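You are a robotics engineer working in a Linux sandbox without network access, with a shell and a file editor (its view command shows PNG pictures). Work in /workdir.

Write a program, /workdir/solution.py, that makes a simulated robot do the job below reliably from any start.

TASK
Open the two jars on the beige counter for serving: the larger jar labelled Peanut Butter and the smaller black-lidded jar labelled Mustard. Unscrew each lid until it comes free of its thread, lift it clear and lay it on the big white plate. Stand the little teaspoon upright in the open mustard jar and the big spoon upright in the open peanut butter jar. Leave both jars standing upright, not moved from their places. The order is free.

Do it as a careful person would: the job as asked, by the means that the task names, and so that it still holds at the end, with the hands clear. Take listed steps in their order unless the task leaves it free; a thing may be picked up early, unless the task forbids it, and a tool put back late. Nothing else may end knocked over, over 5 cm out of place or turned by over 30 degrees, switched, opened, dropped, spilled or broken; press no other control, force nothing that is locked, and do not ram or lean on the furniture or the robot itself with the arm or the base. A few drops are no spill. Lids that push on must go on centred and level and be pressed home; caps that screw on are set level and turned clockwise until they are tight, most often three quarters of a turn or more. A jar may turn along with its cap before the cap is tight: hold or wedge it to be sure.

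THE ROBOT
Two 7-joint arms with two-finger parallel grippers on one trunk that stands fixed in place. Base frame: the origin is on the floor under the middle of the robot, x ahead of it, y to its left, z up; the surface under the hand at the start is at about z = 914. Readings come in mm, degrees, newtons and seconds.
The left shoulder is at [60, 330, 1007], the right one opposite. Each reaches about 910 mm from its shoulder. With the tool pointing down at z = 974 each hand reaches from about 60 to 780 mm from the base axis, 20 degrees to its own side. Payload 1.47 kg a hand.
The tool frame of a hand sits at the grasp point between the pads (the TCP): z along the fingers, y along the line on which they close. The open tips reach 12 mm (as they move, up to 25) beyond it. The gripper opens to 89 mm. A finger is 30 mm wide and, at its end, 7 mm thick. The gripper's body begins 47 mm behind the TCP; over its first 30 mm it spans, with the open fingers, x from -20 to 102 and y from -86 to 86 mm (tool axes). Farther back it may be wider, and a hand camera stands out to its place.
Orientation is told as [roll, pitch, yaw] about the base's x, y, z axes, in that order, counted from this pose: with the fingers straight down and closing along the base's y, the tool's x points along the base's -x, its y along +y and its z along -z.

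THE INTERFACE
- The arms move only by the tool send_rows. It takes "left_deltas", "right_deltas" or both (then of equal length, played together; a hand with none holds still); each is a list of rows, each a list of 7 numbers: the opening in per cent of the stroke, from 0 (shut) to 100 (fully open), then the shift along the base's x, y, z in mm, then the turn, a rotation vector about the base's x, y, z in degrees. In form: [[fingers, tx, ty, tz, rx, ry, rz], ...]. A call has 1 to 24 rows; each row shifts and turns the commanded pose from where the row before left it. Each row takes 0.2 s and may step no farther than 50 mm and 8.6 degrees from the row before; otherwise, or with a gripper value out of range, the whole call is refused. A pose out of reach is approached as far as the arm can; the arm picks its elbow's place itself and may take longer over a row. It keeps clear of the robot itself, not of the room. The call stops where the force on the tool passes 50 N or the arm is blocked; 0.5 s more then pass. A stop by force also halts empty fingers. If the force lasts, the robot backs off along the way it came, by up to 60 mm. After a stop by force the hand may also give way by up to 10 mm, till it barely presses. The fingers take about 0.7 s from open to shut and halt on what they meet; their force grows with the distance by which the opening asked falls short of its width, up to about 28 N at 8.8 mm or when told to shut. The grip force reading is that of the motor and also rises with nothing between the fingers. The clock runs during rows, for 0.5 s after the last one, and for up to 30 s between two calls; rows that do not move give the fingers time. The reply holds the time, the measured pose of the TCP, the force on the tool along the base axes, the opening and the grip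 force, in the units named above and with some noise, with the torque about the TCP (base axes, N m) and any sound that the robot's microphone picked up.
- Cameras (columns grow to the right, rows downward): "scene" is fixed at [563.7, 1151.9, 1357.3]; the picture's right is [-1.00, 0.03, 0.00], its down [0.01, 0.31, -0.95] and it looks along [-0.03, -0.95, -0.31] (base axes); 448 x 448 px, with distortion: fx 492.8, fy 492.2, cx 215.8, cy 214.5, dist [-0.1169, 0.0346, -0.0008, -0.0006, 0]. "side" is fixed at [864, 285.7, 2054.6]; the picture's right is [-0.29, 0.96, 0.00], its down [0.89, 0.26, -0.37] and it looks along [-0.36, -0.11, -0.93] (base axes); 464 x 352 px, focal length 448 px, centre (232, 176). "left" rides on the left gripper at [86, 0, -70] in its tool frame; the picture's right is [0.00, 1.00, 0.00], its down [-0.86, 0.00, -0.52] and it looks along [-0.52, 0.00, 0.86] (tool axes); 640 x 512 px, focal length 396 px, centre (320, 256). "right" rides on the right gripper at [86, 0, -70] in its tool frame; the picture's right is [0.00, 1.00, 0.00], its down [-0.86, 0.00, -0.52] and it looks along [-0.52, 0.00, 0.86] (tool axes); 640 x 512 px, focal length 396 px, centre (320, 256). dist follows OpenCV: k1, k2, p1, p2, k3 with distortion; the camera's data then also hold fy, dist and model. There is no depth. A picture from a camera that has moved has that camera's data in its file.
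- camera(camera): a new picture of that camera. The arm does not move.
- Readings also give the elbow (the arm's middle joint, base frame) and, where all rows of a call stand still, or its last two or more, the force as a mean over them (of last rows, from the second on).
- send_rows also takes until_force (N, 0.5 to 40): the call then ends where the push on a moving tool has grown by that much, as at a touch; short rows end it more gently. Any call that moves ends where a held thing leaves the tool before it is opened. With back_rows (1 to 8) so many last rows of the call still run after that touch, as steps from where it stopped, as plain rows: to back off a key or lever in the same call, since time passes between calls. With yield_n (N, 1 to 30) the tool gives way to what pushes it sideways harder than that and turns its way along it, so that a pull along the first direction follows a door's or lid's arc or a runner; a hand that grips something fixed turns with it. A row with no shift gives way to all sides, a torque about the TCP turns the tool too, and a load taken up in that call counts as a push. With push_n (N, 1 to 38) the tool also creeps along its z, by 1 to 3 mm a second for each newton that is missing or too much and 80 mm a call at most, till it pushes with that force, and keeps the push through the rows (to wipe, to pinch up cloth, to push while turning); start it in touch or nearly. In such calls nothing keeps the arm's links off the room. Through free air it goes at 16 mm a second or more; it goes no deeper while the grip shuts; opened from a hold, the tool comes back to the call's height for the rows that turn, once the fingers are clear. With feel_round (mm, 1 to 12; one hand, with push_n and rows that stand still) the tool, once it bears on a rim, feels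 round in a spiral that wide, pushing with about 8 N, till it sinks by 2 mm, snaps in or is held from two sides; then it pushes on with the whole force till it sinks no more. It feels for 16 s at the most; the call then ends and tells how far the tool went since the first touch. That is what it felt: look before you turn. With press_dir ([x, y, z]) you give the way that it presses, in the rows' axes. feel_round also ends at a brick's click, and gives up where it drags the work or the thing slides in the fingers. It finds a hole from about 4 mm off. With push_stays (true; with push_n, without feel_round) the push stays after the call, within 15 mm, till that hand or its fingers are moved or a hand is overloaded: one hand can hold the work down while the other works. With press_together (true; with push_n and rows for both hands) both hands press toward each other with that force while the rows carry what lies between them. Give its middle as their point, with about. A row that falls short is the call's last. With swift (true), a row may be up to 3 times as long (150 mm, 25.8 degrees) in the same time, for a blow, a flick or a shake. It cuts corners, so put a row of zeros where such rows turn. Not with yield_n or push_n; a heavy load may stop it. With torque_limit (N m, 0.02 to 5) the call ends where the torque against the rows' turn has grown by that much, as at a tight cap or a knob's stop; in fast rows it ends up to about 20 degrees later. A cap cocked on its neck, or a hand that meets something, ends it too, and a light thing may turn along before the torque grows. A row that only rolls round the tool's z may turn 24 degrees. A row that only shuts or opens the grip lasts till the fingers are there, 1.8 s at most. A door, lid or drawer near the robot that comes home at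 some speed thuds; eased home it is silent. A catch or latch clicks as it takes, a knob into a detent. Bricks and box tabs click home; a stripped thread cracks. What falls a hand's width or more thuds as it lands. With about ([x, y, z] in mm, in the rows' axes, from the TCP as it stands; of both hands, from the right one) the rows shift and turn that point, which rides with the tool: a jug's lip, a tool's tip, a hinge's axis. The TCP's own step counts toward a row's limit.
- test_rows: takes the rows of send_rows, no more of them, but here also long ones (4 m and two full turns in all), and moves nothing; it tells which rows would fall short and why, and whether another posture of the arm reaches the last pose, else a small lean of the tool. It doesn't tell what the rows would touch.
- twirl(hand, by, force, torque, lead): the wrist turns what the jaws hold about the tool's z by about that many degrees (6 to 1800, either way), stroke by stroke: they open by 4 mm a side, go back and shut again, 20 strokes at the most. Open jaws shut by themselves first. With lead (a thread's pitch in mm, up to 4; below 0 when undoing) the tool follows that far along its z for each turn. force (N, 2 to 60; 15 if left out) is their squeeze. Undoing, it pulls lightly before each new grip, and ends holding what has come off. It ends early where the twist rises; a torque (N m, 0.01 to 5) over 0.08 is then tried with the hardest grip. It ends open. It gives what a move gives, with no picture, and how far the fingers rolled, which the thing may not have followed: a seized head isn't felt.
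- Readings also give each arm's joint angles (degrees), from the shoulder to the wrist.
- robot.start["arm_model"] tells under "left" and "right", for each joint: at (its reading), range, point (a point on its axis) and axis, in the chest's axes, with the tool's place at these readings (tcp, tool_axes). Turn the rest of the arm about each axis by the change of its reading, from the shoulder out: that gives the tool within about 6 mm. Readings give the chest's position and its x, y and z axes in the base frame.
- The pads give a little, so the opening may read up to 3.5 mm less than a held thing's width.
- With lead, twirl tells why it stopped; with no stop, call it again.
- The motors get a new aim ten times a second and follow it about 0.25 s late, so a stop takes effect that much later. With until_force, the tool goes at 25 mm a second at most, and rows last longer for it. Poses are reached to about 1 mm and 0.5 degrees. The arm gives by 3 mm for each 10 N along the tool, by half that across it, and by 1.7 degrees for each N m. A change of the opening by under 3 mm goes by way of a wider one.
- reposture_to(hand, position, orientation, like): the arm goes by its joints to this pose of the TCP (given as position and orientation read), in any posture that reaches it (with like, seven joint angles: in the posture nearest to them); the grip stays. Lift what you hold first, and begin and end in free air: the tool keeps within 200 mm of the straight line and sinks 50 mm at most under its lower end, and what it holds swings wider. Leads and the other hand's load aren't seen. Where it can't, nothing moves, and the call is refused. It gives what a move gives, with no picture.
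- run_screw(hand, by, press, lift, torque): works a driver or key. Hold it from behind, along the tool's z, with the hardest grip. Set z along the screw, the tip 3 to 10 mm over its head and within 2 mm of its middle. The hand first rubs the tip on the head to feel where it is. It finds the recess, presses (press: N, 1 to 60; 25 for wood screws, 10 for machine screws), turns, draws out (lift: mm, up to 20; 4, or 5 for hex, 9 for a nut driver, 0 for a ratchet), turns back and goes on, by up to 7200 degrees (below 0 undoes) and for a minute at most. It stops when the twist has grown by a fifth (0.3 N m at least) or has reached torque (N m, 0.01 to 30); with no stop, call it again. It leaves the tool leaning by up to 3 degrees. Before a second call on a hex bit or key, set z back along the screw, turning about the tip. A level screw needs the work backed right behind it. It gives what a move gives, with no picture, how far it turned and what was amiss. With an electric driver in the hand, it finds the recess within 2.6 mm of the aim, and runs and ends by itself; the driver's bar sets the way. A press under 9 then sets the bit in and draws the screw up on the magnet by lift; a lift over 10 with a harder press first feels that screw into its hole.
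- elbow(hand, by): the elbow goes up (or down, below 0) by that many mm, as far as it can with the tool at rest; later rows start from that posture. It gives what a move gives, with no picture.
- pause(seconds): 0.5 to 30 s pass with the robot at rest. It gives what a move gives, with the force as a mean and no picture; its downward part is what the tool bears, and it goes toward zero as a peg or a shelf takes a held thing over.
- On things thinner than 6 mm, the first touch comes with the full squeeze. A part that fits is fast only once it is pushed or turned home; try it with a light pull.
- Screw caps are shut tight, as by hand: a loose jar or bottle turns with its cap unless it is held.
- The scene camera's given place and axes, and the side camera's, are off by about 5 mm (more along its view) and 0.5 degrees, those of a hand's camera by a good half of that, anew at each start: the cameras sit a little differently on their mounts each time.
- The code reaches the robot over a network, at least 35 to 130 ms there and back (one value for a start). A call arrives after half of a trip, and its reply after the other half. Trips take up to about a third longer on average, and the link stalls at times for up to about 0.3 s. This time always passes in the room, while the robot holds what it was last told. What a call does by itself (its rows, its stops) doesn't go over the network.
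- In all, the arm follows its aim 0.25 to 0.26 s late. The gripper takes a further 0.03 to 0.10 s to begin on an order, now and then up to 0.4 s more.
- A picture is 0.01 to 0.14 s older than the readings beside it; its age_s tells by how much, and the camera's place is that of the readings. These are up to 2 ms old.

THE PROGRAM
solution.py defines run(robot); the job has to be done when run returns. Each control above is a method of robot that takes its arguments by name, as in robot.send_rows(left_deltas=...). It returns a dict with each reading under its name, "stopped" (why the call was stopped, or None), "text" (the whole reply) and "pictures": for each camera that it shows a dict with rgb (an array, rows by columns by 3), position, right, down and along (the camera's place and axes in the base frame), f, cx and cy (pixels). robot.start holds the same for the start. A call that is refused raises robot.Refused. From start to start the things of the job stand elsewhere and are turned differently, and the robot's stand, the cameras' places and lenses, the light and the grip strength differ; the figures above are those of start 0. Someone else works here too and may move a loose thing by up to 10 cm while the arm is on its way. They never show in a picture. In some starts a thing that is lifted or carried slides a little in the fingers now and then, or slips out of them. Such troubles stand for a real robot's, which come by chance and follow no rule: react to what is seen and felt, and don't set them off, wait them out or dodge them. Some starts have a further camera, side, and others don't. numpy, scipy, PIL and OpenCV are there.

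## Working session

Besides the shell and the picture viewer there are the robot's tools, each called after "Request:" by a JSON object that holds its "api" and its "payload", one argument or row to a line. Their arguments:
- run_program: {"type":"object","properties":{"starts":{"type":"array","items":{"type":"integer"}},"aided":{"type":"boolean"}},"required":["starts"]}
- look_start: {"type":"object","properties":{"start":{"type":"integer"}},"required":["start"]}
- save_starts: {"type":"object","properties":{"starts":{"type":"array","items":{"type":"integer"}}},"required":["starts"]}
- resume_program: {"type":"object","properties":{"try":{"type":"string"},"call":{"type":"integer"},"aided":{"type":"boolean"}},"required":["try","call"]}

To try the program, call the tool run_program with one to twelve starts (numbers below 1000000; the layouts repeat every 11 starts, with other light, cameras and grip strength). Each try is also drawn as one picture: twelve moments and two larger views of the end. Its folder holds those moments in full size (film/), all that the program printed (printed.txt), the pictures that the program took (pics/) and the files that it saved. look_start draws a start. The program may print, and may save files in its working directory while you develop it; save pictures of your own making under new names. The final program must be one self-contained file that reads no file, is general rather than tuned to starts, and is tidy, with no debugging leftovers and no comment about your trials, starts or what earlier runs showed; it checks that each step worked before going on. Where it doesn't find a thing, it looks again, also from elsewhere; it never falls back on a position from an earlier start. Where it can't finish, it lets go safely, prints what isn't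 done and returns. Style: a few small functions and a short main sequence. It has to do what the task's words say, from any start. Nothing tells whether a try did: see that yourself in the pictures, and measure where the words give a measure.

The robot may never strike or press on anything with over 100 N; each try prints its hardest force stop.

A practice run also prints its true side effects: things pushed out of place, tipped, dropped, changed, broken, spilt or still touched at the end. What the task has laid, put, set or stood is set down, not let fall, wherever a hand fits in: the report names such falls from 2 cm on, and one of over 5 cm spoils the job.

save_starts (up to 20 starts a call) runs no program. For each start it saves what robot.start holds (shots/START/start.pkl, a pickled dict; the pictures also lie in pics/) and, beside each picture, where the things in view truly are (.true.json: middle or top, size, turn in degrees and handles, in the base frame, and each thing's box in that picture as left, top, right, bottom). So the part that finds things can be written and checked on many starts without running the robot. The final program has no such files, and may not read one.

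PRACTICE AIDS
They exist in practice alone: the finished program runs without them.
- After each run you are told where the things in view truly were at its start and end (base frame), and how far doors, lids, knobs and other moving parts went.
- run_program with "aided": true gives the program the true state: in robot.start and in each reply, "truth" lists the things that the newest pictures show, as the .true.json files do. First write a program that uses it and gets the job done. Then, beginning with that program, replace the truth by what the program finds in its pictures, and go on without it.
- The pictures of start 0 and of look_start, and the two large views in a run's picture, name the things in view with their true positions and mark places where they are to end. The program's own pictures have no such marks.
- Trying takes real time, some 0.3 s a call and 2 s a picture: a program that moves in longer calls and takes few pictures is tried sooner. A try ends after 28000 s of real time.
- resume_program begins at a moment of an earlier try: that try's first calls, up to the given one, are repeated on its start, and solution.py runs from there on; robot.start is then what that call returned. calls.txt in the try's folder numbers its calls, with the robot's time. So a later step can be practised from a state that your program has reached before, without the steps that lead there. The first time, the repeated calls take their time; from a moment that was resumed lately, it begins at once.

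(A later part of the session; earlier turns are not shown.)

```bash
cd /workdir; ls; ls src dev bak; cat dev/build.sh; wc -l src/*
```

```text
__pycache__
bak
dev
pics
runs
shots
solution.py
src
src_v1
start0
bak:
solution_040.py
src_040
src_before_wiring

dev:
a.png
aided.py
b.png
body.py
build.sh
e1.py
e2.py
e3.py
e4.py
e5.py
e6.py
e7.py
e8.py
exp.py
fake.py
fake2.py
jarwatch.py
kin.py
lay.py
lib0.py
load.py
logpics.py
logs.py
m0.png
m1.png
m2.png
m3.png
mont.py
ov.py
ov2.py
ov3.py
ov4.py
p1.py
p10.py
p11.py
p12.py
p13.py
p14.py
p15.py
p16.py
p17.py
p18.py
p19.py
p2.py
p20.py
p21.py
p22.py
p23.py
p3.py
p4.py
p5.py
p6.py
p7.py
p8.py
p9.py
plantest.py
pv.py
sheet.py
showlog.py
spoonviews.pkl
st0.py
standing.pkl
t1.py
t2.py
trace.py

src:
a_head.py
b_arm.py
c_plan.py
d_see.py
e_scene.py
f_skills.py
g_main.py
#!/bin/bash
# build.sh UPTO_LETTER [extra files...]  -> solution.py
u=$1; shift
out=/workdir/solution.py; : > $out
for f in /workdir/src/*.py; do b=$(basename $f); [[ ! "${b:0:1}" > "$u" ]] && cat $f >> $out; done
for f in "$@"; do cat $f >> $out; done
python -m py_compile $out
  132 src/a_head.py
  213 src/b_arm.py
  228 src/c_plan.py
  297 src/d_see.py
  121 src/e_scene.py
  418 src/f_skills.py
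   68 src/g_main.py
 1477 total
```

```bash
cd /workdir; cat src/f_skills.py
```

```text
# ---------------------------------------------------------------- picking and placing

HOVER = 90
AZIMUTHS = range(0, 360, 15)
MIDDLE = 570, 0


def from_above(pose):
    return [shift(z=HOVER) @ pose, shift(z=HOVER / 3) @ pose, pose]


def plans_at(arm, hold, places, posts):
    """Plans that take or put a thing from above; places maps each place to its cost."""
    scripts = [(place, cost, from_above(place.frame @ hold.grip)) for place, cost in places.items()]
    return plans_for(arm, scripts, posts, hold.width + 15)


def free_places(scene, thing, headings):
    """Places on the middle of the counter with room for a thing; the cost grows outward."""
    spots = [Place(x, y) for x in range(450, 701, 60) for y in range(-480, 481, 60)]
    places = [spot._replace(heading=heading) for spot in spots for heading in headings]
    return {place: place.distance(MIDDLE) / 40
            for place in places if scene.room_for(thing, place) > 30 and not scene.exposure(place)}


def feel_to(arm, *poses, beyond=0, slack=4):
    """Go gently through poses, and down beyond the last till the tool touches near it."""
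    arm.follow([*poses[:-1], shift(z=-beyond) @ poses[-1]], speed=20, until_force=3)
    if np.linalg.norm(arm.pose[:3, 3] - poses[-1][:3, 3]) > slack:
        raise Trouble(f"the {arm.side} hand met something on its way")


def close_on(arm, hold):
    if hold.opening:
        arm.grip(hold.width + 4)
    arm.grip(hold.opening)
    if not arm.feels(hold):
        raise Trouble(f"the {arm.side} hand has no proper hold of the {hold.thing.name}")


def let_go(arm, *away):
    """Open the fingers a little, draw the hand back and open them fully."""
    arm.grip(arm.gap + 14)
    arm.hold = None
    arm.follow(away, speed=80)
    arm.grip(OPEN)


def pick_up(scene, plan, hold):
    """Take a thing that lies on the counter or the plate."""
    arm, thing = plan.arm, hold.thing
    scene.go_to(plan)
    scene.places[thing] = plan.choice
    above, near, grip = from_above(scene.confirm(Picture(arm), thing).frame @ hold.grip)
    try:
        arm.grip(hold.width + 18)
        arm.glide(above, near)
        arm.settle(near)
        if isinstance(thing, Spoon):
            feel_to(arm, grip, beyond=4 + plan.choice.height, slack=20 if plan.choice.height else 9)
        else:
            feel_to(arm, grip)
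        close_on(arm, hold)
    except Trouble:
        let_go(arm, above)
        raise
    arm.hold = hold
    del scene.places[thing]
    scene.laid.discard(thing)
    arm.glide(above, speed=70)


def put_down(scene, arm, place):
    """Lower what the hand holds till it rests, let go of it and see that it lies there."""
    thing = arm.hold.thing
    above, near, grip = from_above(place.frame @ arm.hold.grip)
    try:
        arm.glide(near)
        feel_to(arm, grip, beyond=15, slack=25)
        if arm.pose[2, 3] > grip[2, 3] + 4:
            arm.follow([grip], speed=15, until_force=7)
    except Trouble:
        arm.follow([above])
        raise
    let_go(arm, above)
    scene.places[thing] = place
    scene.laid.add(thing)
    scene.confirm(Picture(arm), thing)


def set_aside(scene, arm):
    """Put what a hand holds down on a free part of the counter."""
    thing = arm.hold.thing
    places = free_places(scene, thing, AZIMUTHS[::3])
    plan = best(plans_at(arm, arm.hold, places, scene.posts()), f"put the {thing.name} down")
    scene.go_to(plan)
    put_down(scene, arm, plan.choice)


# ---------------------------------------------------------------- the lids

STROKE = 60
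RISE_PER_STROKE = 0.7
LID_PITCHES = (90, 75, 105, 60, 120, 45, 35)


def lid_hold(lid, pitch):
    """Pinch of a lid's rim with the lowest corner of the fingers just above its underside."""
    slope = math.cos(math.radians(pitch))
    inward = min(15, 3 / max(abs(slope), 0.01))
    tips = shift(math.copysign(15 - inward, slope), 0, -tip_reach(2 * lid.radius))
    return Hold(lid, shift(z=1.5 + inward * abs(slope)) @ aim(0, pitch) @ tips, 2 * lid.radius)


def plans_to_plate(scene, arm, hold):
    """Plans that lay a lid in the plate's well; the first goes far, to leave the other room."""
    plate, lid = scene.place(PLATE), hold.thing
    inward = math.degrees(math.atan2(arm.model.shoulder[1] - plate.y, -plate.x))
    first = not any(scene.on_plate(jar.lid) for jar in JARS if jar.lid != lid)
    angles = (-110, 110, -145, 145) if first else range(-180, 180, 30)
    spots = [plate.moved(WELL_RADIUS - lid.radius - 9, inward + angle) for angle in angles]
    places = {spot._replace(height=WELL_FLOOR, heading=heading): 0
              for spot in spots if scene.room_for(lid, spot, PLATE) > 8 for heading in AZIMUTHS}
    return plans_at(arm, hold, places, scene.posts(PLATE, lid))


def laying_costs(scene, arm, lid):
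    """For each pitch of the hand on a lid, how awkward it then is to get it on the plate."""
    return {pitch: abs(pitch - 90) / 4 - max(
        (plan.merit for plan in plans_to_plate(scene, arm, lid_hold(lid, pitch))), default=-70)
        for pitch in LID_PITCHES}


def holding(jar, place, azimuth, pitch):
    """Poses that bring the open hand round a jar from the side."""
    grip = shift(place.x, place.y, COUNTER + 0.55 * jar.height) @ aim(azimuth, pitch) @ shift(z=-5)
    return [shift(z=50) @ grip @ shift(z=-75), grip @ shift(z=-75), grip @ shift(z=-38), grip]


def turning(jar, place, azimuth, pitch):
    """Poses that lead down to a lid, through one stroke and up again."""
    grip = lid_hold(jar.lid, pitch).grip
    stroke = [place._replace(heading=azimuth + angle).frame @ grip
              for angle in np.linspace(-STROKE / 2, STROKE / 2, 5)]
    return [shift(z=HOVER) @ stroke[2], shift(z=30) @ stroke[0], *stroke,
            shift(z=30) @ stroke[-1], shift(z=48) @ stroke[-1]]


def plan_unscrewing(scene, jar):
    """The best plan for turning a lid; its partner is the other arm's for holding the jar."""
    place, posts = scene.place(jar.lid), scene.posts(jar, jar.lid)
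    holds = [((azimuth, pitch), pitch / 2, holding(jar, place, azimuth, pitch))
             for azimuth in range(0, 360, 10) for pitch in (10, 16, 24)]
    plans = []
    for arm in scene.arms:
        turns = [((azimuth, pitch), cost, turning(jar, place, azimuth, pitch))
                 for pitch, cost in laying_costs(scene, arm, jar.lid).items()
                 for azimuth in AZIMUTHS]
        plans += paired(best_of(plans_for(arm, turns, posts, OPEN), 120),
                        best_of(plans_for(arm.other, holds, posts, OPEN, 12), 70, each=2), 16)
    return best(plans, f"unscrew the {jar.lid.name}")


def turn_till_free(arm, hold, stroke):
    """Turn a lid anticlockwise, stroke by stroke, till it follows a light pull."""
    for count in range(15):
        rises = RISE_PER_STROKE * np.minimum(np.linspace(count, count + 1, len(stroke)), 6)
        poses = [shift(z=rise) @ pose for rise, pose in zip(rises, stroke)]
        if count:
            arm.grip(arm.gap + 14)
            arm.glide(*poses[::-1], spin=40)
        close_on(arm, hold)
        arm.glide(*poses[1:], spin=30 if count else 15)
        if not arm.follow([shift(z=7) @ poses[-1]], speed=8, until_force=3.5):
            return
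        arm.follow([poses[-1]])
    raise Trouble(f"the {hold.thing.name} does not come free")


def unscrew(scene, jar):
    """Hold a jar with one hand while the other unscrews its lid and lifts it clear."""
    plan = plan_unscrewing(scene, jar)
    turner, holder, hold = plan.arm, plan.partner.arm, lid_hold(jar.lid, plan.choice[1])
    scene.go_to(plan.partner)
    scene.go_to(plan, make_room=False)
    place = scene.confirm(Picture(turner), jar.lid)
    raised, before, _, around = holding(jar, place, *plan.partner.choice)
    holder.glide(before)
    try:
        feel_to(holder, around)
        close_on(holder, Hold(jar, None, 2 * jar.radius))
        place = scene.confirm(Picture(turner), jar.lid)
        above, near, *stroke, clear, lifted = turning(jar, place, *plan.choice)
        try:
            turner.glide(above, near)
            feel_to(turner, stroke[0])
            turn_till_free(turner, hold, stroke)
            feel_to(turner, clear)
        except Trouble:
            let_go(turner, shift(z=30) @ turner.commanded, above)
            raise
        turner.hold = hold
        scene.places[jar] = Place(*scene.places.pop(jar.lid)[:2])
        holder.follow([shift(z=-5) @ around], speed=20, until_force=3)
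    finally:
        holder.grip(OPEN)
        holder.follow([before, raised])
    turner.glide(lifted)


def take_lid(scene, lid):
    """Pick up a lid that lies on the counter, in a way that suits laying it on the plate."""
    place, posts = scene.place(lid), scene.posts_around(lid)
    options = [(plan, lid_hold(lid, pitch)) for arm in scene.arms
               for pitch, cost in laying_costs(scene, arm, lid).items()
               for plan in plans_at(arm, lid_hold(lid, pitch), {
                   place._replace(heading=heading): cost for heading in AZIMUTHS}, posts)[:1]]
    plan = best([plan for plan, _ in options], f"take the {lid.name}")
    pick_up(scene, plan, next(hold for option, hold in options if option is plan))


def lay_lid(scene, arm):
    """Lay the held lid on the plate, or aside where this grip does not reach that far."""
    plans = plans_to_plate(scene, arm, arm.hold)
    if not plans:
        set_aside(scene, arm)
        return
    scene.go_to(plans[0])
    before = scene.place(PLATE)
    now, spot = scene.confirm(Picture(arm), PLATE), plans[0].choice
    put_down(scene, arm, spot._replace(x=spot.x + now.x - before.x, y=spot.y + now.y - before.y))


def work_on_lid(scene, jar):
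    """Take the next step toward the lid lying on the plate."""
    if arm := scene.hand_with(jar.lid):
        lay_lid(scene, arm)
    elif scene.is_shut(jar):
        unscrew(scene, jar)
    else:
        take_lid(scene, jar.lid)


# ---------------------------------------------------------------- the spoons

LEAN = 8


def handle_hold(jar):
    """Light pinch of a spoon's handle that leaves enough of it free to reach the jar's floor."""
    middle = jar.spoon.length / 2 - (jar.height - JAR_FLOOR) - 8 - 15
    grip = shift(middle, 0, tip_reach(18)) @ aim(180, 90)
    return Hold(jar.spoon, grip, jar.spoon.width, jar.spoon.opening)


def neck_hold(spoon, side, pitch, roll):
    """Pinch of a spoon's neck, which stands high enough for a leaning hand."""
    grip = turn("x", roll) @ aim(side, pitch) @ shift(z=-tip_reach(18))
    corners = np.array([(x, y, tip_reach(18)) for x in (-15, 15) for y in (-10, 10)])
    return Hold(spoon, shift(z=-apply(grip, corners)[:, 2].min()) @ grip, 0.66 * spoon.width)


def standing(jar, place, azimuth, steepness):
    """Poses that tip a spoon into a jar, lean it on the far side of the rim and leave it.

    Steepness is the cosine of the spoon's first lean; its middle keeps its height as it turns.
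    """
    length, stages = jar.spoon.length, []
    for lean in np.linspace(math.acos(steepness), 0, 7):
        height = jar.height + 28 + length / 2 * (steepness - math.cos(lean))
        aside = -0.7 * max(0, jar.height + 4 - height) * math.tan(lean)
        stages.append((aside, height, math.degrees(lean)))
    foot = jar.lid.radius - 7.5 - (jar.height - JAR_FLOOR) * math.tan(math.radians(LEAN))
    stages += [(0, jar.height - length / 3, 0), (foot, JAR_FLOOR + 20, LEAN),
               (foot, JAR_FLOOR, LEAN)]
    from_tip = aim(180, 90).T @ shift(-length / 2, 0, -0.045 * length) @ handle_hold(jar).grip
    poses = [shift(z=height) @ place.moved(aside, azimuth).frame @ aim(azimuth, lean) @ from_tip
             for aside, height, lean in stages]
    return [*poses, shift(z=20) @ poses[-1] @ shift(z=-80)]


def plans_to_jar(scene, jar, arm):
    """Plans to stand the spoon; it comes in low and flat where the arm reaches that far."""
    place, half = scene.place(jar), jar.spoon.length / 2
    flat = (CARRY_HEIGHT - jar.height - 28) / half
    scripts = [((azimuth, steepness), cost + scene.exposure(place.moved(half, azimuth)) / 8,
                standing(jar, place, azimuth, steepness)) for azimuth in AZIMUTHS
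               for steepness, cost in ((flat, 0), (flat + 0.3, 20), (1, 30))]
    return plans_for(arm, scripts, scene.posts(jar, jar.spoon), 25, 12)


def plans_to_slide(scene, spoon):
    """Plans that draw a spoon, by its end or its bowl, away from the edge and from other things."""
    def drawback(place):
        crowding = max(0, 70 - scene.room_for(spoon, place))
        return (crowding + 2 * scene.exposure(place)) / 4 + place.distance(MIDDLE) / 20

    here, scripts = scene.place(spoon), []
    least = min(scene.room_for(spoon, here), 15) - 5
    goals = [here.moved(way, here.heading + to) for way, to in grid((50, 100, 150, 200), AZIMUTHS)]
    goals = {goal: drawback(goal) + goal.distance(here) / 25 for goal in goals
             if drawback(goal) < drawback(here) - 2
             and all(scene.room_for(spoon, Place(*on)) > least for on in np.linspace(here, goal))}
    for along, azimuth, pitch in grid((-0.42, 0.31), AZIMUTHS[::2], (90, 70, 50)):
        touch = (shift(along * spoon.length) @ aim(azimuth, pitch)
                 @ shift(15 * (pitch < 90), 0, -tip_reach(0)))
        scripts += [(goal, goals[goal] - pitch / 8,
                     from_above(here.frame @ touch) + from_above(goal.frame @ touch)[::-1])
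                    for goal in sorted(goals, key=goals.get)[:6]]
    return [plan for arm in scene.arms for plan in plans_for(arm, scripts, scene.posts(spoon), 0)]


def slide_spoon(scene, spoon, plan):
    """Draw a spoon over the counter with the shut finger tips and see that it has followed."""
    arm, (above, near, start, end) = plan.arm, plan.poses[:4]
    arm.grip(0)
    scene.go_to(plan, opening=0)
    try:
        arm.glide(above, near)
        arm.settle(near)
        feel_to(arm, start, slack=16)
        arm.follow([end @ np.linalg.inv(start) @ arm.commanded], speed=30,
                   push_n=4, press_dir=[0, 0, -1])
    finally:
        arm.commanded = arm.pose
        arm.follow([shift(z=HOVER) @ arm.pose])
    scene.places[spoon] = plan.choice
    scene.inspect(spoon)


def shift_spoon(scene, jar, arms):
    """Move a spoon to a free place where one of the arms can take it by its handle."""
    spoon, place, posts = jar.spoon, scene.place(jar.spoon), scene.posts_around(jar.spoon)
    places = free_places(scene, spoon, place.heading + np.array([0, -45, 45, -90, 90]))
    places = {new: (new.distance(place) + abs(new.heading - place.heading)) / 30 for new in places}
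    goals = [plan for arm in arms for plan in plans_at(arm, handle_hold(jar), places, posts)]
    goals = {goal.choice: -goal.merit for goal in best_of(goals, 150) if goal.merit > -30}
    leans = list(itertools.product((0, 180), range(45, 106, 15), range(-30, 31, 10)))
    scripts = [(lean, abs(lean[1] - 90) / 8 + abs(lean[2]) / 4,
                from_above(place.frame @ neck_hold(spoon, *lean).grip)) for lean in leans]
    plans = [replace(take, partner=put, merit=take.merit + put.merit)
             for arm in scene.arms for take in best_of(plans_for(arm, scripts, posts, 20), 5)
             for put in plans_at(arm, neck_hold(spoon, *take.choice), goals, posts)[:1]]
    if not plans:
        slide_spoon(scene, spoon, best(plans_to_slide(scene, spoon), f"reach the {spoon.name}"))
        return
    plan = best(plans, "carry it")
    pick_up(scene, replace(plan, choice=place), neck_hold(spoon, *plan.choice))
    scene.go_to(plan.partner)
    put_down(scene, plan.arm, plan.partner.choice)


def take_spoon(scene, jar):
    """See that a jar stands ready, and take its spoon with an arm that reaches both."""
    hold, here, posts = handle_hold(jar), scene.place(jar.spoon), scene.posts_around(jar.spoon)
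    if scene.exposure(here) > 30 and (slides := plans_to_slide(scene, jar.spoon)):
        slide_spoon(scene, jar.spoon, best(slides, "slide it"))
        return
    scene.inspect(jar)
    merits = {arm: plan.merit for arm in scene.arms for plan in plans_to_jar(scene, jar, arm)[:1]}
    arms = [arm for arm in merits if merits[arm] > max(merits.values()) - 15]
    plans = [plan for arm in arms for _ in range(3)
             for plan in plans_at(arm, hold, {here: 0}, posts) if plan.merit > -35]
    if plans:
        pick_up(scene, best(plans, "take it"), hold)
    else:
        shift_spoon(scene, jar, arms)


def stand_spoon(scene, jar, arm):
    """Stand the held spoon, bowl down, on the floor of its jar."""
    plan = best(plans_to_jar(scene, jar, arm), f"reach the {jar.name}")
    scene.go_to(plan)
    *way_in, floor, away = plan.poses
    try:
        arm.glide(way_in[0])
        arm.settle(way_in[0])
        feel_to(arm, *way_in[1:])
        feel_to(arm, floor, beyond=10, slack=20)
    except Trouble:
        nearest = np.argmin([math.dist(pose[:3, 3], arm.pose[:3, 3]) for pose in way_in])
        arm.follow(way_in[max(nearest - 1, 0)::-1], speed=40)
        if arm.feels(arm.hold):
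            set_aside(scene, arm)
        raise
    arm.grip(arm.gap + 6)
    let_go(arm, away)
    if not is_standing([Picture(arm)], jar, scene.place(jar)):
        raise Trouble(f"the {jar.spoon.name} does not stand in the {jar.name}")
    scene.standing.add(jar.spoon)


def look_into(scene, jar):
    """See from several sides whether a spoon that lies nowhere already stands in its jar."""
    place, pictures = scene.place(jar), []
    for side in (0, -70, 70):
        with suppress(Trouble):
            pictures.append(scene.look_at(place._replace(height=jar.height), 200,
                                          range(side - 20, side + 21, 10), (50, 60)))
        if len(pictures) > 1 and is_standing(pictures, jar, place):
            scene.standing.add(jar.spoon)
            return
    raise Trouble(f"the {jar.spoon.name} is not to be seen")


def work_on_spoon(scene, jar):
    """Take the next step toward the spoon standing in its jar."""
    arm = scene.hand_with(jar.spoon)
    if jar.spoon in scene.places:
        take_spoon(scene, jar)
    elif not arm:
        look_into(scene, jar)
    elif np.allclose(arm.hold.grip, handle_hold(jar).grip):
        stand_spoon(scene, jar, arm)
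    else:
        set_aside(scene, arm)
```

```bash
cd /workdir; cat src/a_head.py src/b_arm.py
```

```text
"""Open the two jars, lay their lids on the plate and stand a spoon in each jar.

One hand holds a jar from the side while the other unscrews its lid from above. Things are
found with the hand cameras, and every motion is planned on a ball model of the arms.
Lengths are in mm and angles in degrees; a pose is a 4 x 4 matrix in the base frame.
"""
import itertools
import math
import warnings
from collections import Counter
from contextlib import suppress
from copy import copy
from dataclasses import dataclass, replace
from functools import partial
from typing import NamedTuple

import cv2
import numpy as np
from scipy.sparse.csgraph import dijkstra
from scipy.spatial import ConvexHull
from scipy.spatial.distance import cdist
from scipy.spatial.transform import Rotation

COUNTER = 914.0
OPEN = 89.0
WELL_RADIUS, WELL_FLOOR, JAR_FLOOR = 79, 6, 4


@dataclass(frozen=True)
class Round:
    name: str
    radius: float
    height: float

    def balls(self):
        return np.array([(0, 0, self.height / 2, self.radius)])


@dataclass(frozen=True)
class Spoon:
    """A spoon with the width of its handle and the opening at which that is held."""
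    name: str
    length: float
    width: float
    opening: float

    def balls(self):
        return np.array([(-82, 0, 2, 12), (-50, 0, 4, 12), (-17, 0, 8, 12), (17, 0, 12, 12),
                         (52, 0, 8, 16), (78, 0, 8, 16)]) * self.length / 189


@dataclass(frozen=True)
class Jar(Round):
    lid: Round
    lid_seat: float
    spoon: Spoon


MUSTARD = Jar("mustard jar", 30, 86, Round("black lid", 25.5, 13), 76,
              Spoon("teaspoon", 140, 8.6, 6.4))
PEANUT = Jar("peanut butter jar", 39, 110, Round("orange lid", 36.8, 20), 93,
             Spoon("big spoon", 189, 11, 0))
JARS = (MUSTARD, PEANUT)
PLATE, SHAKER = Round("plate", 134, 25), Round("shaker", 24, 90)


class Place(NamedTuple):
    """Where the underside of a thing is, above the counter; a spoon heads toward its bowl."""
    x: float
    y: float
    height: float = 0.0
    heading: float = 0.0

    @property
    def frame(self):
        return shift(self.x, self.y, COUNTER + self.height) @ turn("z", self.heading)

    def distance(self, other):
        return math.dist(self[:2], other[:2])

    def moved(self, way, azimuth, spin=0):
        x, y, _ = way * direction(azimuth)
        return Place(self.x + x, self.y + y, self.height, self.heading + spin)


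class Trouble(Exception):
    """A step did not work out."""


# ---------------------------------------------------------------- geometry

def direction(azimuth):
    return np.array([math.cos(math.radians(azimuth)), math.sin(math.radians(azimuth)), 0.0])


def shift(x=0.0, y=0.0, z=0.0):
    pose = np.eye(4)
    pose[:3, 3] = x, y, z
    return pose


def turn(axis, angle):
    pose = np.eye(4)
    pose[:3, :3] = Rotation.from_euler(axis, angle, degrees=True).as_matrix()
    return pose


def aim(azimuth, pitch):
    """Tool turned so that the fingers point to azimuth, pitch below level, camera on top."""
    return turn("zyz", (180, pitch + 90, azimuth))


def apply(pose, points):
    return points @ np.swapaxes(pose[..., :3, :3], -1, -2) + pose[..., None, :3, 3]


def move_balls(pose, balls):
    return np.column_stack([apply(pose, balls[:, :3]), balls[:, 3]])


def step_between(start, end):
    """Shift and rotation vector, in base axes, that lead from one pose to another."""
    spin = end[..., :3, :3] @ np.swapaxes(start[..., :3, :3], -1, -2)
    return np.concatenate([end[..., :3, 3] - start[..., :3, 3],
                           Rotation.from_matrix(spin).as_rotvec(degrees=True)], -1)


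def tip_reach(gap):
    """How far the finger tips stand beyond the TCP at an opening."""
    return math.sqrt(55 ** 2 - (gap / 2 - 9) ** 2) - 30


# ---------------------------------------------------------------- the arms

# Capsules (link, end, end, radius) of the right arm stretched upward, from its shoulder.
CAPSULES = [
    (0, (0, 0, -120), (0, 0, 0), 56), (0, (0, 0, 0), (0, 80, 0), 52),
    (1, (0, 85, 0), (0, 75, 90), 46), (1, (0, 75, 90), (0, 0, 160), 48),
    (2, (0, 0, 190), (0, 0, 250), 48), (2, (52, 10, 293), (52, -65, 293), 48),
    (3, (52, -70, 293), (-25, -60, 360), 44), (3, (-25, -40, 365), (-25, 0, 400), 46),
    (4, (-25, 0, 420), (-25, 0, 495), 44), (4, (-25, -20, 500), (-25, -65, 570), 32),
    (4, (-25, -65, 600), (-25, -65, 640), 34), (5, (-25, -50, 635), (-25, 20, 635), 42),
    (5, (-50, 0, 645), (-101, 0, 630), 42), (5, (-101, 0, 660), (-101, 0, 690), 42)]
# Balls (x, y, z, radius) of the hand in the tool frame: body, box at its back, camera.
HAND = [(4, y, -68, 24) for y in (-28, 0, 28)] + [
    (2, -22, -95, 33), (2, 22, -95, 33), (0, -12, -128, 39), (0, 12, -128, 39),
    (0, -10, -162, 42), (0, 10, -162, 42), (92, 0, -78, 22), (60, 0, -104, 14)] + [
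    (-42, y, z, 17) for y in (-9, 9) for z in (-85, -104)]
FINGER_BALLS = 8
FOLDED = 130
TOOL_DOWN = np.diag([-1.0, 1.0, -1.0])


def hand_balls(gap):
    """The hand's balls at an opening; those of the fingers come last."""
    tip, half = tip_reach(gap), gap / 2
    links = [(0, side * (half + y), tip - z, 13)
             for side in (-1, 1) for y, z in ((13, 42), (24, 58), (31, 74))]
    fingers = [(x, side * (half + 6), tip - z, 9)
               for side in (-1, 1) for x in (-7, 7) for z in (8, 25)]
    return np.array(HAND + links + fingers, float)


class Kinematics:
    """Joint model of one arm, for many postures at a time."""

    def __init__(self, start, side):
        model, chest = start["arm_model"][side], np.array(start["chest position"])
        self.zero, self.limits = np.array(model["at"]), np.array(model["range"])
        self.points, self.axes = np.array(model["point"]) + chest, np.array(model["axis"])
        self.axes /= np.linalg.norm(self.axes, axis=1, keepdims=True)
        self.tool = shift(*(chest + model["tcp"]))
        self.tool[:3, :3] = Rotation.from_matrix(np.transpose(model["tool_axes"])).as_matrix()
        self.shoulder = self.points[0]
        self.mirror = 1 if side == "right" else -1
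        balls = [(link, *point, radius) for link, a, b, radius in CAPSULES
                 for point in np.linspace(a, b, 2 + int(math.dist(a, b) / 45))]
        balls = np.array(balls)
        self.ball_links, self.ball_radii = balls[:, 0].astype(int), balls[:, 4]
        upright = balls[:, None, 1:4] * (1, self.mirror, 1) + self.shoulder
        self.ball_centres = apply(np.linalg.inv(self.links(np.zeros((1, 7)))[0, self.ball_links]),
                                  upright)

    def links(self, joints):
        """Displacement of each link, (N, 7, 4, 4), for postures (N, 7)."""
        cross = np.cross(np.eye(3), self.axes[:, None])
        angle = np.radians(joints - self.zero)[..., None, None]
        frames = np.tile(np.eye(4), (len(joints), 7, 1, 1))
        frames[..., :3, :3] += np.sin(angle) * cross + (1 - np.cos(angle)) * (cross @ cross)
        frames[..., :3, 3] = self.points - (frames[..., :3, :3] @ self.points[..., None])[..., 0]
        for link in range(1, 7):
            frames[:, link] = frames[:, link - 1] @ frames[:, link]
        return frames

    def poses(self, joints):
        return self.links(joints)[:, 6] @ self.tool

    def solve(self, joints, targets, rounds):
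        """Go from these postures to the target poses by least joint motion, as the arm does."""
        weights = np.repeat([1 / 1000, math.pi / 180], 3)
        for _ in range(rounds):
            frames = self.links(joints)
            tool = frames[:, 6] @ self.tool
            axes = (frames[..., :3, :3] @ self.axes[..., None])[..., 0]
            levers = tool[:, None, :3, 3] - apply(frames, self.points[:, None])[:, :, 0]
            jacobian = np.concatenate([np.cross(axes, levers) / 1000, axes], 2)
            normal = np.swapaxes(jacobian, 1, 2) @ jacobian + 1e-4 * np.eye(6)
            miss = step_between(tool, targets) * weights
            change = np.degrees(jacobian @ np.linalg.solve(normal, miss[..., None]))[..., 0]
            change /= np.maximum(1, np.abs(change).max(1, keepdims=True) / 25)
            joints = np.clip(joints + change, *self.limits.T)
        miss = np.abs(step_between(self.poses(joints), targets)).max(1)
        return joints, miss < 0.5

    def seeds(self, targets, rng):
        """Random elbow-up postures that face the targets."""
        joints = rng.uniform((-25, 0, -45, 50, -150, -30, -150), (25, 55, 45, 130, 150, 150, 150),
                             (len(targets), 7))
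        way = targets[:, :2, 3] - self.shoulder[:2]
        joints[:, 0] += self.mirror * np.degrees(np.arctan2(way[:, 1], way[:, 0]))
        return joints

    def balls(self, joints, gap, load=()):
        """Centres (N, M, 3) and radii (M) of the balls of the links, a load and the hand."""
        frames = self.links(joints)
        riding = np.vstack([np.reshape(load, (-1, 4)), hand_balls(gap)])
        centres = np.concatenate([apply(frames[:, self.ball_links], self.ball_centres)[:, :, 0],
                                  apply(frames[:, 6] @ self.tool, riding[:, :3])], 1)
        return centres, np.concatenate([self.ball_radii, riding[:, 3]])

    def strain(self, joints):
        """Cost of postures that lie near a joint limit, at full stretch, folded or twisted."""
        spare = np.minimum(joints - self.limits[:, 0], self.limits[:, 1] - joints).min(-1)
        return (np.maximum(0, 14 - spare) ** 2 / 3 + np.maximum(0, 48 - joints[..., 3]) ** 2 / 14
                + np.maximum(0, joints[..., 3] - FOLDED + 5) / 2
                + np.maximum(0, 25 - np.abs(joints[..., 5])) / 2
                + np.maximum(0, np.abs(joints[..., 2]) - 25) / 8
                + np.maximum(0, np.abs(joints[..., 4]) - 110) / 12)


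class Hold(NamedTuple):
    """A thing in a hand: the tool's pose in its frame, its width there and the opening to ask."""
    thing: object
    grip: np.ndarray
    width: float
    opening: float = 0.0


class Arm:
    """One arm of the robot: its readings, its commanded pose and its simple motions."""

    def __init__(self, robot, side, readings):
        self.robot, self.side, self.readings = robot, side, readings
        self.model = Kinematics(robot.start, side)
        self.commanded, self.opening = self.pose, min(self.gap, OPEN)
        self.hold = self.other = None
        self.camera_fit = np.zeros(3), 0.0

    def reading(self, name):
        return np.array(self.readings[f"{self.side}_{name}"], float)

    @property
    def pose(self):
        pose = shift(*self.reading("position"))
        pose[:3, :3] = turn("xyz", self.reading("orientation"))[:3, :3] @ TOOL_DOWN
        return pose

    @property
    def joints(self):
        return self.reading("joint angles")

    @property
    def gap(self):
        return float(self.reading("finger_gap"))

    @property
    def load(self):
        """Balls around the held thing, in the tool frame."""
        if self.hold is None:
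            return ()
        return move_balls(np.linalg.inv(self.hold.grip), self.hold.thing.balls())

    def feels(self, hold):
        """Whether the fingers press on something as wide as the thing of a hold."""
        return abs(self.gap - hold.width) < 4 and self.reading("finger_force") > 2.5

    def send(self, rows, **options):
        """Play rows; return why they were stopped, or None."""
        self.readings.update(self.robot.send_rows(**{f"{self.side}_deltas": rows}, **options))
        if self.readings["stopped"]:
            self.commanded = self.pose
        return self.readings["stopped"]

    def follow(self, poses, speed=100, spin=35, **options):
        """Pass through the poses on straight lines, at speed mm and spin degrees a second."""
        rows = []
        for pose in poses:
            step = step_between(self.commanded, pose)
            seconds = max(np.linalg.norm(step[:3]) / speed, np.linalg.norm(step[3:]) / spin)
            count = max(1, math.ceil(seconds / 0.2))
            rows += [[100 * self.opening / OPEN, *(step / count).tolist()]] * count
            self.commanded = pose
        for first in range(0, len(rows), 24):
            stopped = self.send(rows[first:first + 24], **options)
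            if stopped:
                return stopped
        return None

    def glide(self, *poses, **options):
        """Like follow, where nothing ought to be in the way."""
        stopped = self.follow(poses, **options)
        if stopped or np.linalg.norm(self.pose[:3, 3] - poses[-1][:3, 3]) > 8:
            raise Trouble(f"the {self.side} hand did not get through: {stopped}")

    def settle(self, pose):
        """Take out what the tool is still off a pose that it was sent to."""
        self.rest()
        miss = pose[:3, 3] - self.pose[:3, 3]
        if np.linalg.norm(miss) > 0.8:
            self.follow([shift(*miss) @ self.commanded])

    def rest(self):
        """Stand still for a moment; return the mean force on the tool."""
        self.readings.update(self.robot.pause(seconds=0.5))
        return self.reading("mean force")

    def grip(self, opening):
        self.opening = min(opening, OPEN)
        self.send([[100 * self.opening / OPEN, 0, 0, 0, 0, 0, 0]])

    def swing(self, joints):
        """Go by the joints to a posture."""
        pose = self.model.poses(joints[None])[0]
        with warnings.catch_warnings(action="ignore"):
            angles = Rotation.from_matrix(pose[:3, :3] @ TOOL_DOWN).as_euler("xyz", degrees=True)
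        self.readings.update(self.robot.reposture_to(
            hand=self.side, position=pose[:3, 3].tolist(), orientation=angles.tolist(),
            like=joints.tolist()))
        self.commanded = self.pose if self.readings["stopped"] else pose
        if self.readings["stopped"]:
            raise Trouble(f"the {self.side} arm was stopped: {self.readings['stopped']}")
        if np.abs(self.joints - joints).max() > 45:
            raise Trouble(f"the {self.side} arm took another posture than was planned")
```

```bash
cd /workdir; cat src/c_plan.py src/e_scene.py src/g_main.py
```

```text
# ---------------------------------------------------------------- planning

TRUNK = (-100.0, 0.0, 45.0, 2000.0)
PARKED = np.array([-35.0, -25.0, 0.0, 75.0, 0.0, 100.0, -40.0])
ENOUGH_ROOM = 25.0
WRIST, WRIST_REACH = 247, 715
JOINT_WEIGHTS = (4, 4, 3, 3, 1, 1, 0.3)
CARRY_HEIGHT = 152
LOW_SPACE = ((480, -520, COUNTER), (900, 520, COUNTER + CARRY_HEIGHT))
HIGH_SPACE = ((420, -600, COUNTER), (900, 600, COUNTER + 260))
ALL_SPACE = ((-2000, -2000, 0), (2000, 2000, 2000))
RNG = np.random.default_rng(0)


@dataclass
class Plan:
    """A series of tool poses with the postures in which an arm goes through them."""
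    arm: Arm
    choice: object
    poses: np.ndarray
    joints: np.ndarray
    merit: float
    partner: "Plan" = None


def merit(room, enough=ENOUGH_ROOM):
    return np.minimum(room - enough, 0) - 3 * np.maximum(0, 10 - room)


def distance_between(first, second):
    """Least distance of each of N ball sets from each of K others; fingers may near fingers."""
    (centres, radii), (others, other_radii) = first, second
    result = np.empty((len(centres), len(others)))
    for index, other in enumerate(others):
        gaps = cdist(centres.reshape(-1, 3), other).reshape(len(centres), len(radii), -1)
        gaps -= radii[:, None] + other_radii
        gaps[:, -FINGER_BALLS:, -FINGER_BALLS:] = np.inf
        result[:, index] = gaps.min((1, 2))
    return result


def room_around(arm, joints, posts, gap, travelling=False):
    """Clearance of postures from the counter, the arm itself and posts (x, y, radius, top)."""
    centres, radii = arm.model.balls(joints, gap, arm.load if travelling else ())
    links = np.pad(arm.model.ball_links, (0, len(radii) - len(arm.model.ball_links)),
                   constant_values=6)
    posts = np.vstack([posts, TRUNK])
    moving, sizes = centres[:, links > 0], radii[links > 0]
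    aside = cdist(moving[..., :2].reshape(-1, 2), posts[:, :2]).reshape(len(joints), -1, len(posts))
    aside, above = aside - posts[:, 2], moving[..., 2:] - COUNTER - posts[:, 3]
    outside = np.hypot(np.maximum(aside, 0), np.maximum(above, 0))
    room = (outside.min(2) - sizes).min(1)
    floor = moving[..., 2] - COUNTER - sizes
    room = np.minimum(room, floor[:, :None if travelling else -FINGER_BALLS].min(1) + 4)
    far, near = links >= 5, links <= 1
    own = np.linalg.norm(centres[:, far, None] - centres[:, None, near], axis=3)
    return np.minimum(room, (own - radii[far, None] - radii[near]).min((1, 2)) - 15)


def room_to_other(arm, joints, gap, parked=False):
    """Clearance of postures from the other arm as it stands, or as it would if parked."""
    posture = PARKED if parked else arm.other.joints
    other = arm.other.model.balls(posture[None], arm.other.gap, arm.other.load)
    return distance_between(arm.model.balls(joints, gap, arm.load), other)[:, 0]


def plans_for(arm, scripts, posts, gap, tries=6):
    """All ways, best first, in which an arm can go through one of the scripts.

    A script is (choice, cost, poses); the arm travels to the first of its poses.
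    """
    if not scripts:
        return []
    choices, costs, poses = zip(*scripts)
    poses = np.array(poses)
    wrists = (poses @ (0, 0, -WRIST, 1))[..., :3] - arm.model.shoulder
    which = np.repeat(np.flatnonzero(np.linalg.norm(wrists, axis=2).max(1) < WRIST_REACH), tries)
    joints = arm.model.seeds(poses[which, -1], RNG)[:, None]
    room = np.full(len(which), np.inf)
    for index in reversed(range(poses.shape[1])):
        if not len(which):
            return []
        last = index == poses.shape[1] - 1
        found, good = arm.model.solve(joints[:, 0], poses[which, index], 22 if last else 6)
        good &= arm.model.strain(found) < 30
        if good.any():
            room[good] = np.min([room[good], room_around(arm, found[good], posts, gap),
                                 room_to_other(arm, found[good], gap, parked=True) - 12], 0)
        good &= room > 3
        joints = found[:, None] if last else np.concatenate([found[:, None], joints], 1)
        which, joints, room = which[good], joints[good], room[good]
    cost = arm.model.strain(joints).max(1) + np.abs(joints[:, 0] - arm.joints).max(1) / 80
    cost += np.abs(np.diff(joints[..., :5], axis=1)).max((1, 2), initial=0) / 15
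    merits = merit(room) - cost - np.array(costs)[which]
    return [Plan(arm, choices[which[k]], poses[which[k]], joints[k], merits[k])
            for k in np.argsort(-merits)]


def best_of(plans, count, each=1):
    """The best few plans, with only so many for each choice."""
    kept, seen = [], Counter()
    for plan in sorted(plans, key=lambda plan: -plan.merit):
        seen[plan.choice] += 1
        if seen[plan.choice] <= each:
            kept.append(plan)
    return kept[:count]


def best(plans, purpose):
    if not plans:
        raise Trouble(f"there is no way to {purpose}")
    return max(plans, key=lambda plan: plan.merit)


def paired(plans, partners, enough, cost=lambda plan, partner: 0):
    """Good plans, each with a partner's plan at whose end the other arm stays meanwhile."""
    def balls(plan):
        return plan.arm.model.balls(plan.joints, OPEN, plan.arm.load)

    pairs, top = [], -np.inf
    theirs = [balls(partner) for partner in partners]
    for plan in plans:
        own = balls(plan)
        for partner, (centres, radii) in zip(partners, theirs):
            hope = plan.merit + partner.merit - cost(plan, partner)
            if hope <= top or (room := distance_between(own, (centres[-1:], radii)).min()) < 5:
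                continue
            room = min(room, distance_between((own[0][[0, -1]], own[1]), (centres, radii)).min())
            if room > enough / 3:
                pairs.append(replace(plan, partner=partner, merit=hope + merit(room, enough)))
                top = max(top, pairs[-1].merit)
    return pairs


def carried(arm, poses):
    """Where the middle of the arm's load, or else its TCP, is at these tool poses."""
    middle = arm.load[:, :3].mean(0, keepdims=True) if arm.hold else np.zeros((1, 3))
    return apply(poses, middle)[:, 0]


def way_points(arm, ends, box):
    """Postures to choose a path from: some near its ends, and some in between."""
    near = np.repeat(ends, 40, axis=0)
    poses = arm.model.poses(near)
    poses[:, :3, 3] += (RNG.normal((0, 0, 70), 55, (len(near), 3))
                        - RNG.uniform(0, 120, (len(near), 1)) * poses[:, :3, 2])
    near = arm.model.solve(near, poses, 5)[0]
    lifted = arm.model.solve(ends, shift(z=70) @ arm.model.poses(ends), 5)[0]
    between = RNG.dirichlet((1, 1, 0.2 if arm.hold else 0.7), 200) @ np.vstack([lifted, PARKED])
    between += RNG.normal(0, (20, 15, 15, 15, 25, 25, 25), between.shape)
    joints = np.vstack([lifted, near, between, PARKED])
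    poses = arm.model.poses(joints)
    poses[:, :3, 3] += np.clip(carried(arm, poses), box[0] + 15, box[1] - 15) - carried(arm, poses)
    joints = np.clip(arm.model.solve(joints, poses, 5)[0], *(arm.model.limits + (6, -6)).T)
    return joints[joints[:, 3] < FOLDED]


def find_path(arm, goal, posts, space):
    """Postures that lead clear of everything to the goal, by a lazily checked road map.

    The load stays in the box that is spanned by the corners of space and the ends of the path.
    """
    def room(joints):
        return np.minimum(room_around(arm, joints, posts, arm.gap, travelling=True),
                          room_to_other(arm, joints, arm.gap) - 5)

    def is_clear(joints):
        needed = (spare + cdist(joints, ends, w=JOINT_WEIGHTS) / 10).min(1)
        places = carried(arm, arm.model.poses(joints))
        inside = ((places > box[0]) & (places < box[1])).all(1)
        return inside & (room(joints) >= np.minimum(needed, ENOUGH_ROOM))

    ends = np.array([arm.joints, goal])
    corners = np.vstack([space, carried(arm, arm.model.poses(ends))])
    box = corners.min(0) - 8, corners.max(0) + 8
    spare = room(ends) - 3
    nodes = way_points(arm, ends, box)
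    nodes = np.vstack([ends, nodes[is_clear(nodes)]])
    lengths = cdist(nodes, nodes, w=JOINT_WEIGHTS)
    lengths += 15 + lengths ** 2 / 2000
    checked = set()
    for _ in range(500):
        distance, before = dijkstra(lengths, indices=0, return_predecessors=True)
        if not np.isfinite(distance[1]):
            break
        route = [1]
        while route[0] != 0:
            route.insert(0, before[route[0]])
        for a, b in set(itertools.pairwise(route)) - checked:
            if not is_clear(np.linspace(nodes[a], nodes[b], int(lengths[a, b] / 4))).all():
                lengths[a, b] = lengths[b, a] = 0
                break
            checked.add((a, b))
        else:
            return nodes[route]
    return None


def swing_through(arm, start, end):
    """Go along a straight line of the joints, in pieces that the robot takes as they are."""
    way = np.linspace(start, end, 9)
    poses = arm.model.poses(way)
    places = poses[:, :3, 3]
    strays = np.linalg.norm(places - np.linspace(places[0], places[-1], 9), axis=1).max()
    if strays < 120 and places[:, 2].min() > places[[0, -1], 2].min() - 25 and end[3] < FOLDED:
        with suppress(arm.robot.Refused):
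            arm.swing(end)
            return
    if np.abs(end - start).max() > 20:
        swing_through(arm, start, way[4])
        swing_through(arm, way[4], end)
    else:
        arm.glide(*poses[4::4], speed=150)


def travel(arm, goal, posts):
    """Bring an arm to a posture, a load low over the counter; return whether there was a way."""
    if np.abs(goal - arm.joints).max() < 1:
        return True
    for space in (LOW_SPACE, LOW_SPACE, HIGH_SPACE) if arm.hold else (ALL_SPACE, ALL_SPACE):
        path = find_path(arm, goal, posts, space)
        if path is not None:
            for start, end in itertools.pairwise(path):
                swing_through(arm, start, end)
            return True
    return False


# ---------------------------------------------------------------- the scene

FROM_CAMERA = np.linalg.inv(shift(86, 0, -70) @ turn("y", -31.2))
FIRST_LOOK = ((730, 420), (730, -420), (450, 420), (450, -420), (450, 0), (730, 0))
SECOND_LOOK = ((800, 210), (800, -210), (760, 620), (760, -620),
               (520, 620), (520, -620), (520, 210), (520, -210))
SAFE_MARGIN = 130


class Scene:
    """The arms and what is known of the things on the counter."""

    def __init__(self, robot):
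        readings = dict(robot.start)
        self.arms = left, right = Arm(robot, "left", readings), Arm(robot, "right", readings)
        left.other, right.other = right, left
        self.places, self.edges = {}, None
        self.laid, self.standing = set(), set()
        self.in_doubt = True

    def place(self, thing):
        if thing not in self.places:
            raise Trouble(f"the {thing.name} is not to be seen")
        return self.places[thing]

    def hand_with(self, thing):
        return next((arm for arm in self.arms if arm.hold and arm.hold.thing == thing), None)

    def is_shut(self, jar):
        return jar.lid in self.places and self.places[jar.lid].height == jar.lid_seat

    def on_plate(self, lid):
        return (lid in self.laid and lid in self.places and PLATE in self.places
                and self.places[lid].distance(self.places[PLATE]) + lid.radius < WELL_RADIUS + 15)

    def posts(self, *but):
        """Upright cylinders (x, y, radius, top) around all things but the named ones."""
        posts = []
        for thing, place in self.places.items():
            if thing in but:
                continue
            if isinstance(thing, Spoon):
                posts += [(x, y, radius, place.height + 16)
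                          for x, y, _, radius in move_balls(place.frame, thing.balls())]
            elif thing in JARS and not (thing.spoon in self.places or self.hand_with(thing.spoon)):
                posts.append((*place[:2], thing.spoon.length / 3, thing.spoon.length + 8))
            else:
                posts.append((*place[:2], thing.radius, place.height + thing.height))
        return np.reshape(posts, (-1, 4))

    def posts_around(self, thing):
        """The posts that matter when a thing is taken: all but its own and what it lies on."""
        return self.posts(thing, PLATE) if self.place(thing).height else self.posts(thing)

    def room_for(self, thing, place, *but):
        """How far a thing would be from its nearest neighbour if it were put at a place."""
        balls, posts = move_balls(place.frame, thing.balls()), self.posts(thing, *but)
        return (cdist(balls[:, :2], posts[:, :2]) - posts[:, 2] - balls[:, 3:]).min(initial=np.inf)

    def exposure(self, place):
        """By how much a place is too near the counter's edge."""
        return max(0, SAFE_MARGIN - margin(self.edges, place))

    def park(self, arm):
        if not travel(arm, PARKED, self.posts()):
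            travel(arm.other, PARKED, self.posts())
            if not travel(arm, PARKED, self.posts()):
                raise Trouble(f"the {arm.side} arm cannot get out of the way")

    def go_to(self, plan, make_room=True, opening=OPEN):
        """Get the other arm out of the way, go to the start of a plan and open an empty hand."""
        arm = plan.arm
        in_the_way = make_room and room_to_other(arm, plan.joints, OPEN).min() < 60
        if in_the_way or not travel(arm, plan.joints[0], self.posts()):
            if make_room:
                self.park(arm.other)
            if not travel(arm, plan.joints[0], self.posts()):
                raise Trouble(f"there is no free way for the {arm.side} arm")
        if not arm.hold and arm.opening < opening:
            arm.grip(opening)

    def look_at(self, spot, distance, azimuths=range(-60, 61, 20), slants=(0, 12, 24, 36)):
        """Take a picture of a spot, with the near hand unless that one is full."""
        views = {(azimuth, slant): spot.frame @ aim(azimuth, 90 - slant) @ shift(z=-distance)
                 for azimuth in azimuths for slant in slants}
        plans = []
        for arm in self.arms:
            cost = abs(spot.y - arm.model.shoulder[1]) / 100 + 15 * bool(arm.hold)
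            scripts = [(view, cost + abs(view[0]) / 10 + view[1] / 3, [pose @ FROM_CAMERA])
                       for view, pose in views.items()]
            plans += plans_for(arm, scripts, self.posts(), OPEN)
        plan = best(plans, "look at the counter")
        self.go_to(plan)
        return Picture(plan.arm)

    def survey(self):
        """Look over the counter and find everything anew; for what is missing, look again."""
        loose = {thing for jar in JARS for thing in (jar.lid, jar.spoon)
                 if thing not in self.standing and not self.hand_with(thing)}
        wanted, pictures = {*loose, *JARS, PLATE, SHAKER}, []
        for spots in (FIRST_LOOK, SECOND_LOOK):
            pictures += [self.look_at(Place(*spot), 480) for spot in spots]
            kept = {thing: place for thing, place in self.places.items() if thing not in loose}
            self.edges = find_edges(pictures)
            self.places = kept | find_all(pictures, self.edges, wanted)
            if wanted <= self.places.keys():
                return

    def confirm(self, picture, thing):
        """Measure a thing's place once more; it has to be about where it was taken to be."""
        place = find_near(picture, thing, self.place(thing))
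        if place is None:
            raise Trouble(f"the {thing.name} is not where it was taken to be")
        self.places[thing] = place
        return place

    def inspect(self, thing):
        """Go and take a close look at a thing; return its place."""
        return self.confirm(self.look_at(self.place(thing), 320), thing)


# ---------------------------------------------------------------- the job

def take_stock(scene):
    """Find out what the hands still hold and look everything over."""
    for arm in scene.arms:
        arm.rest()
        if arm.hold and not arm.feels(arm.hold):
            arm.grip(arm.gap + 14)
            arm.hold = None
    scene.survey()
    scene.in_doubt = False


def attempt(scene, step, *arguments):
    """Do a step; return what went wrong, if anything."""
    try:
        step(scene, *arguments)
    except (Trouble, scene.arms[0].robot.Refused) as trouble:
        print(f"Trouble: {trouble}")
        scene.in_doubt = True
        return str(trouble)
    return None


def pursue(scene, work, is_done, jar):
    """Work on a part of the job till it is done or the same trouble has come too often."""
    troubles = Counter()
    for _ in range(50):
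        if not scene.in_doubt and is_done(scene, jar):
            return
        trouble = attempt(scene, take_stock) if scene.in_doubt else attempt(scene, work, jar)
        troubles[trouble] += 1
        if trouble and troubles[trouble] > 5:
            break
    for arm in scene.arms:
        if arm.hold:
            attempt(scene, set_aside, arm)


def lid_is_done(scene, jar):
    return scene.on_plate(jar.lid)


def spoon_is_done(scene, jar):
    return jar.spoon in scene.standing


def not_done(scene):
    return ([f"the {jar.lid.name} does not lie on the plate"
             for jar in JARS if not lid_is_done(scene, jar)]
            + [f"the {jar.spoon.name} does not stand in the {jar.name}"
               for jar in JARS if not spoon_is_done(scene, jar)])


def run(robot):
    scene = Scene(robot)
    for _ in range(2):
        for jar in JARS:
            pursue(scene, work_on_lid, lid_is_done, jar)
        for jar in JARS:
            if not scene.is_shut(jar):
                pursue(scene, work_on_spoon, spoon_is_done, jar)
        attempt(scene, take_stock)
        if not not_done(scene):
            break
    for arm in scene.arms:
        attempt(scene, Scene.park, arm)
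    print("Not done: " + "; ".join(not_done(scene)) if not_done(scene) else "The job is done.")
```

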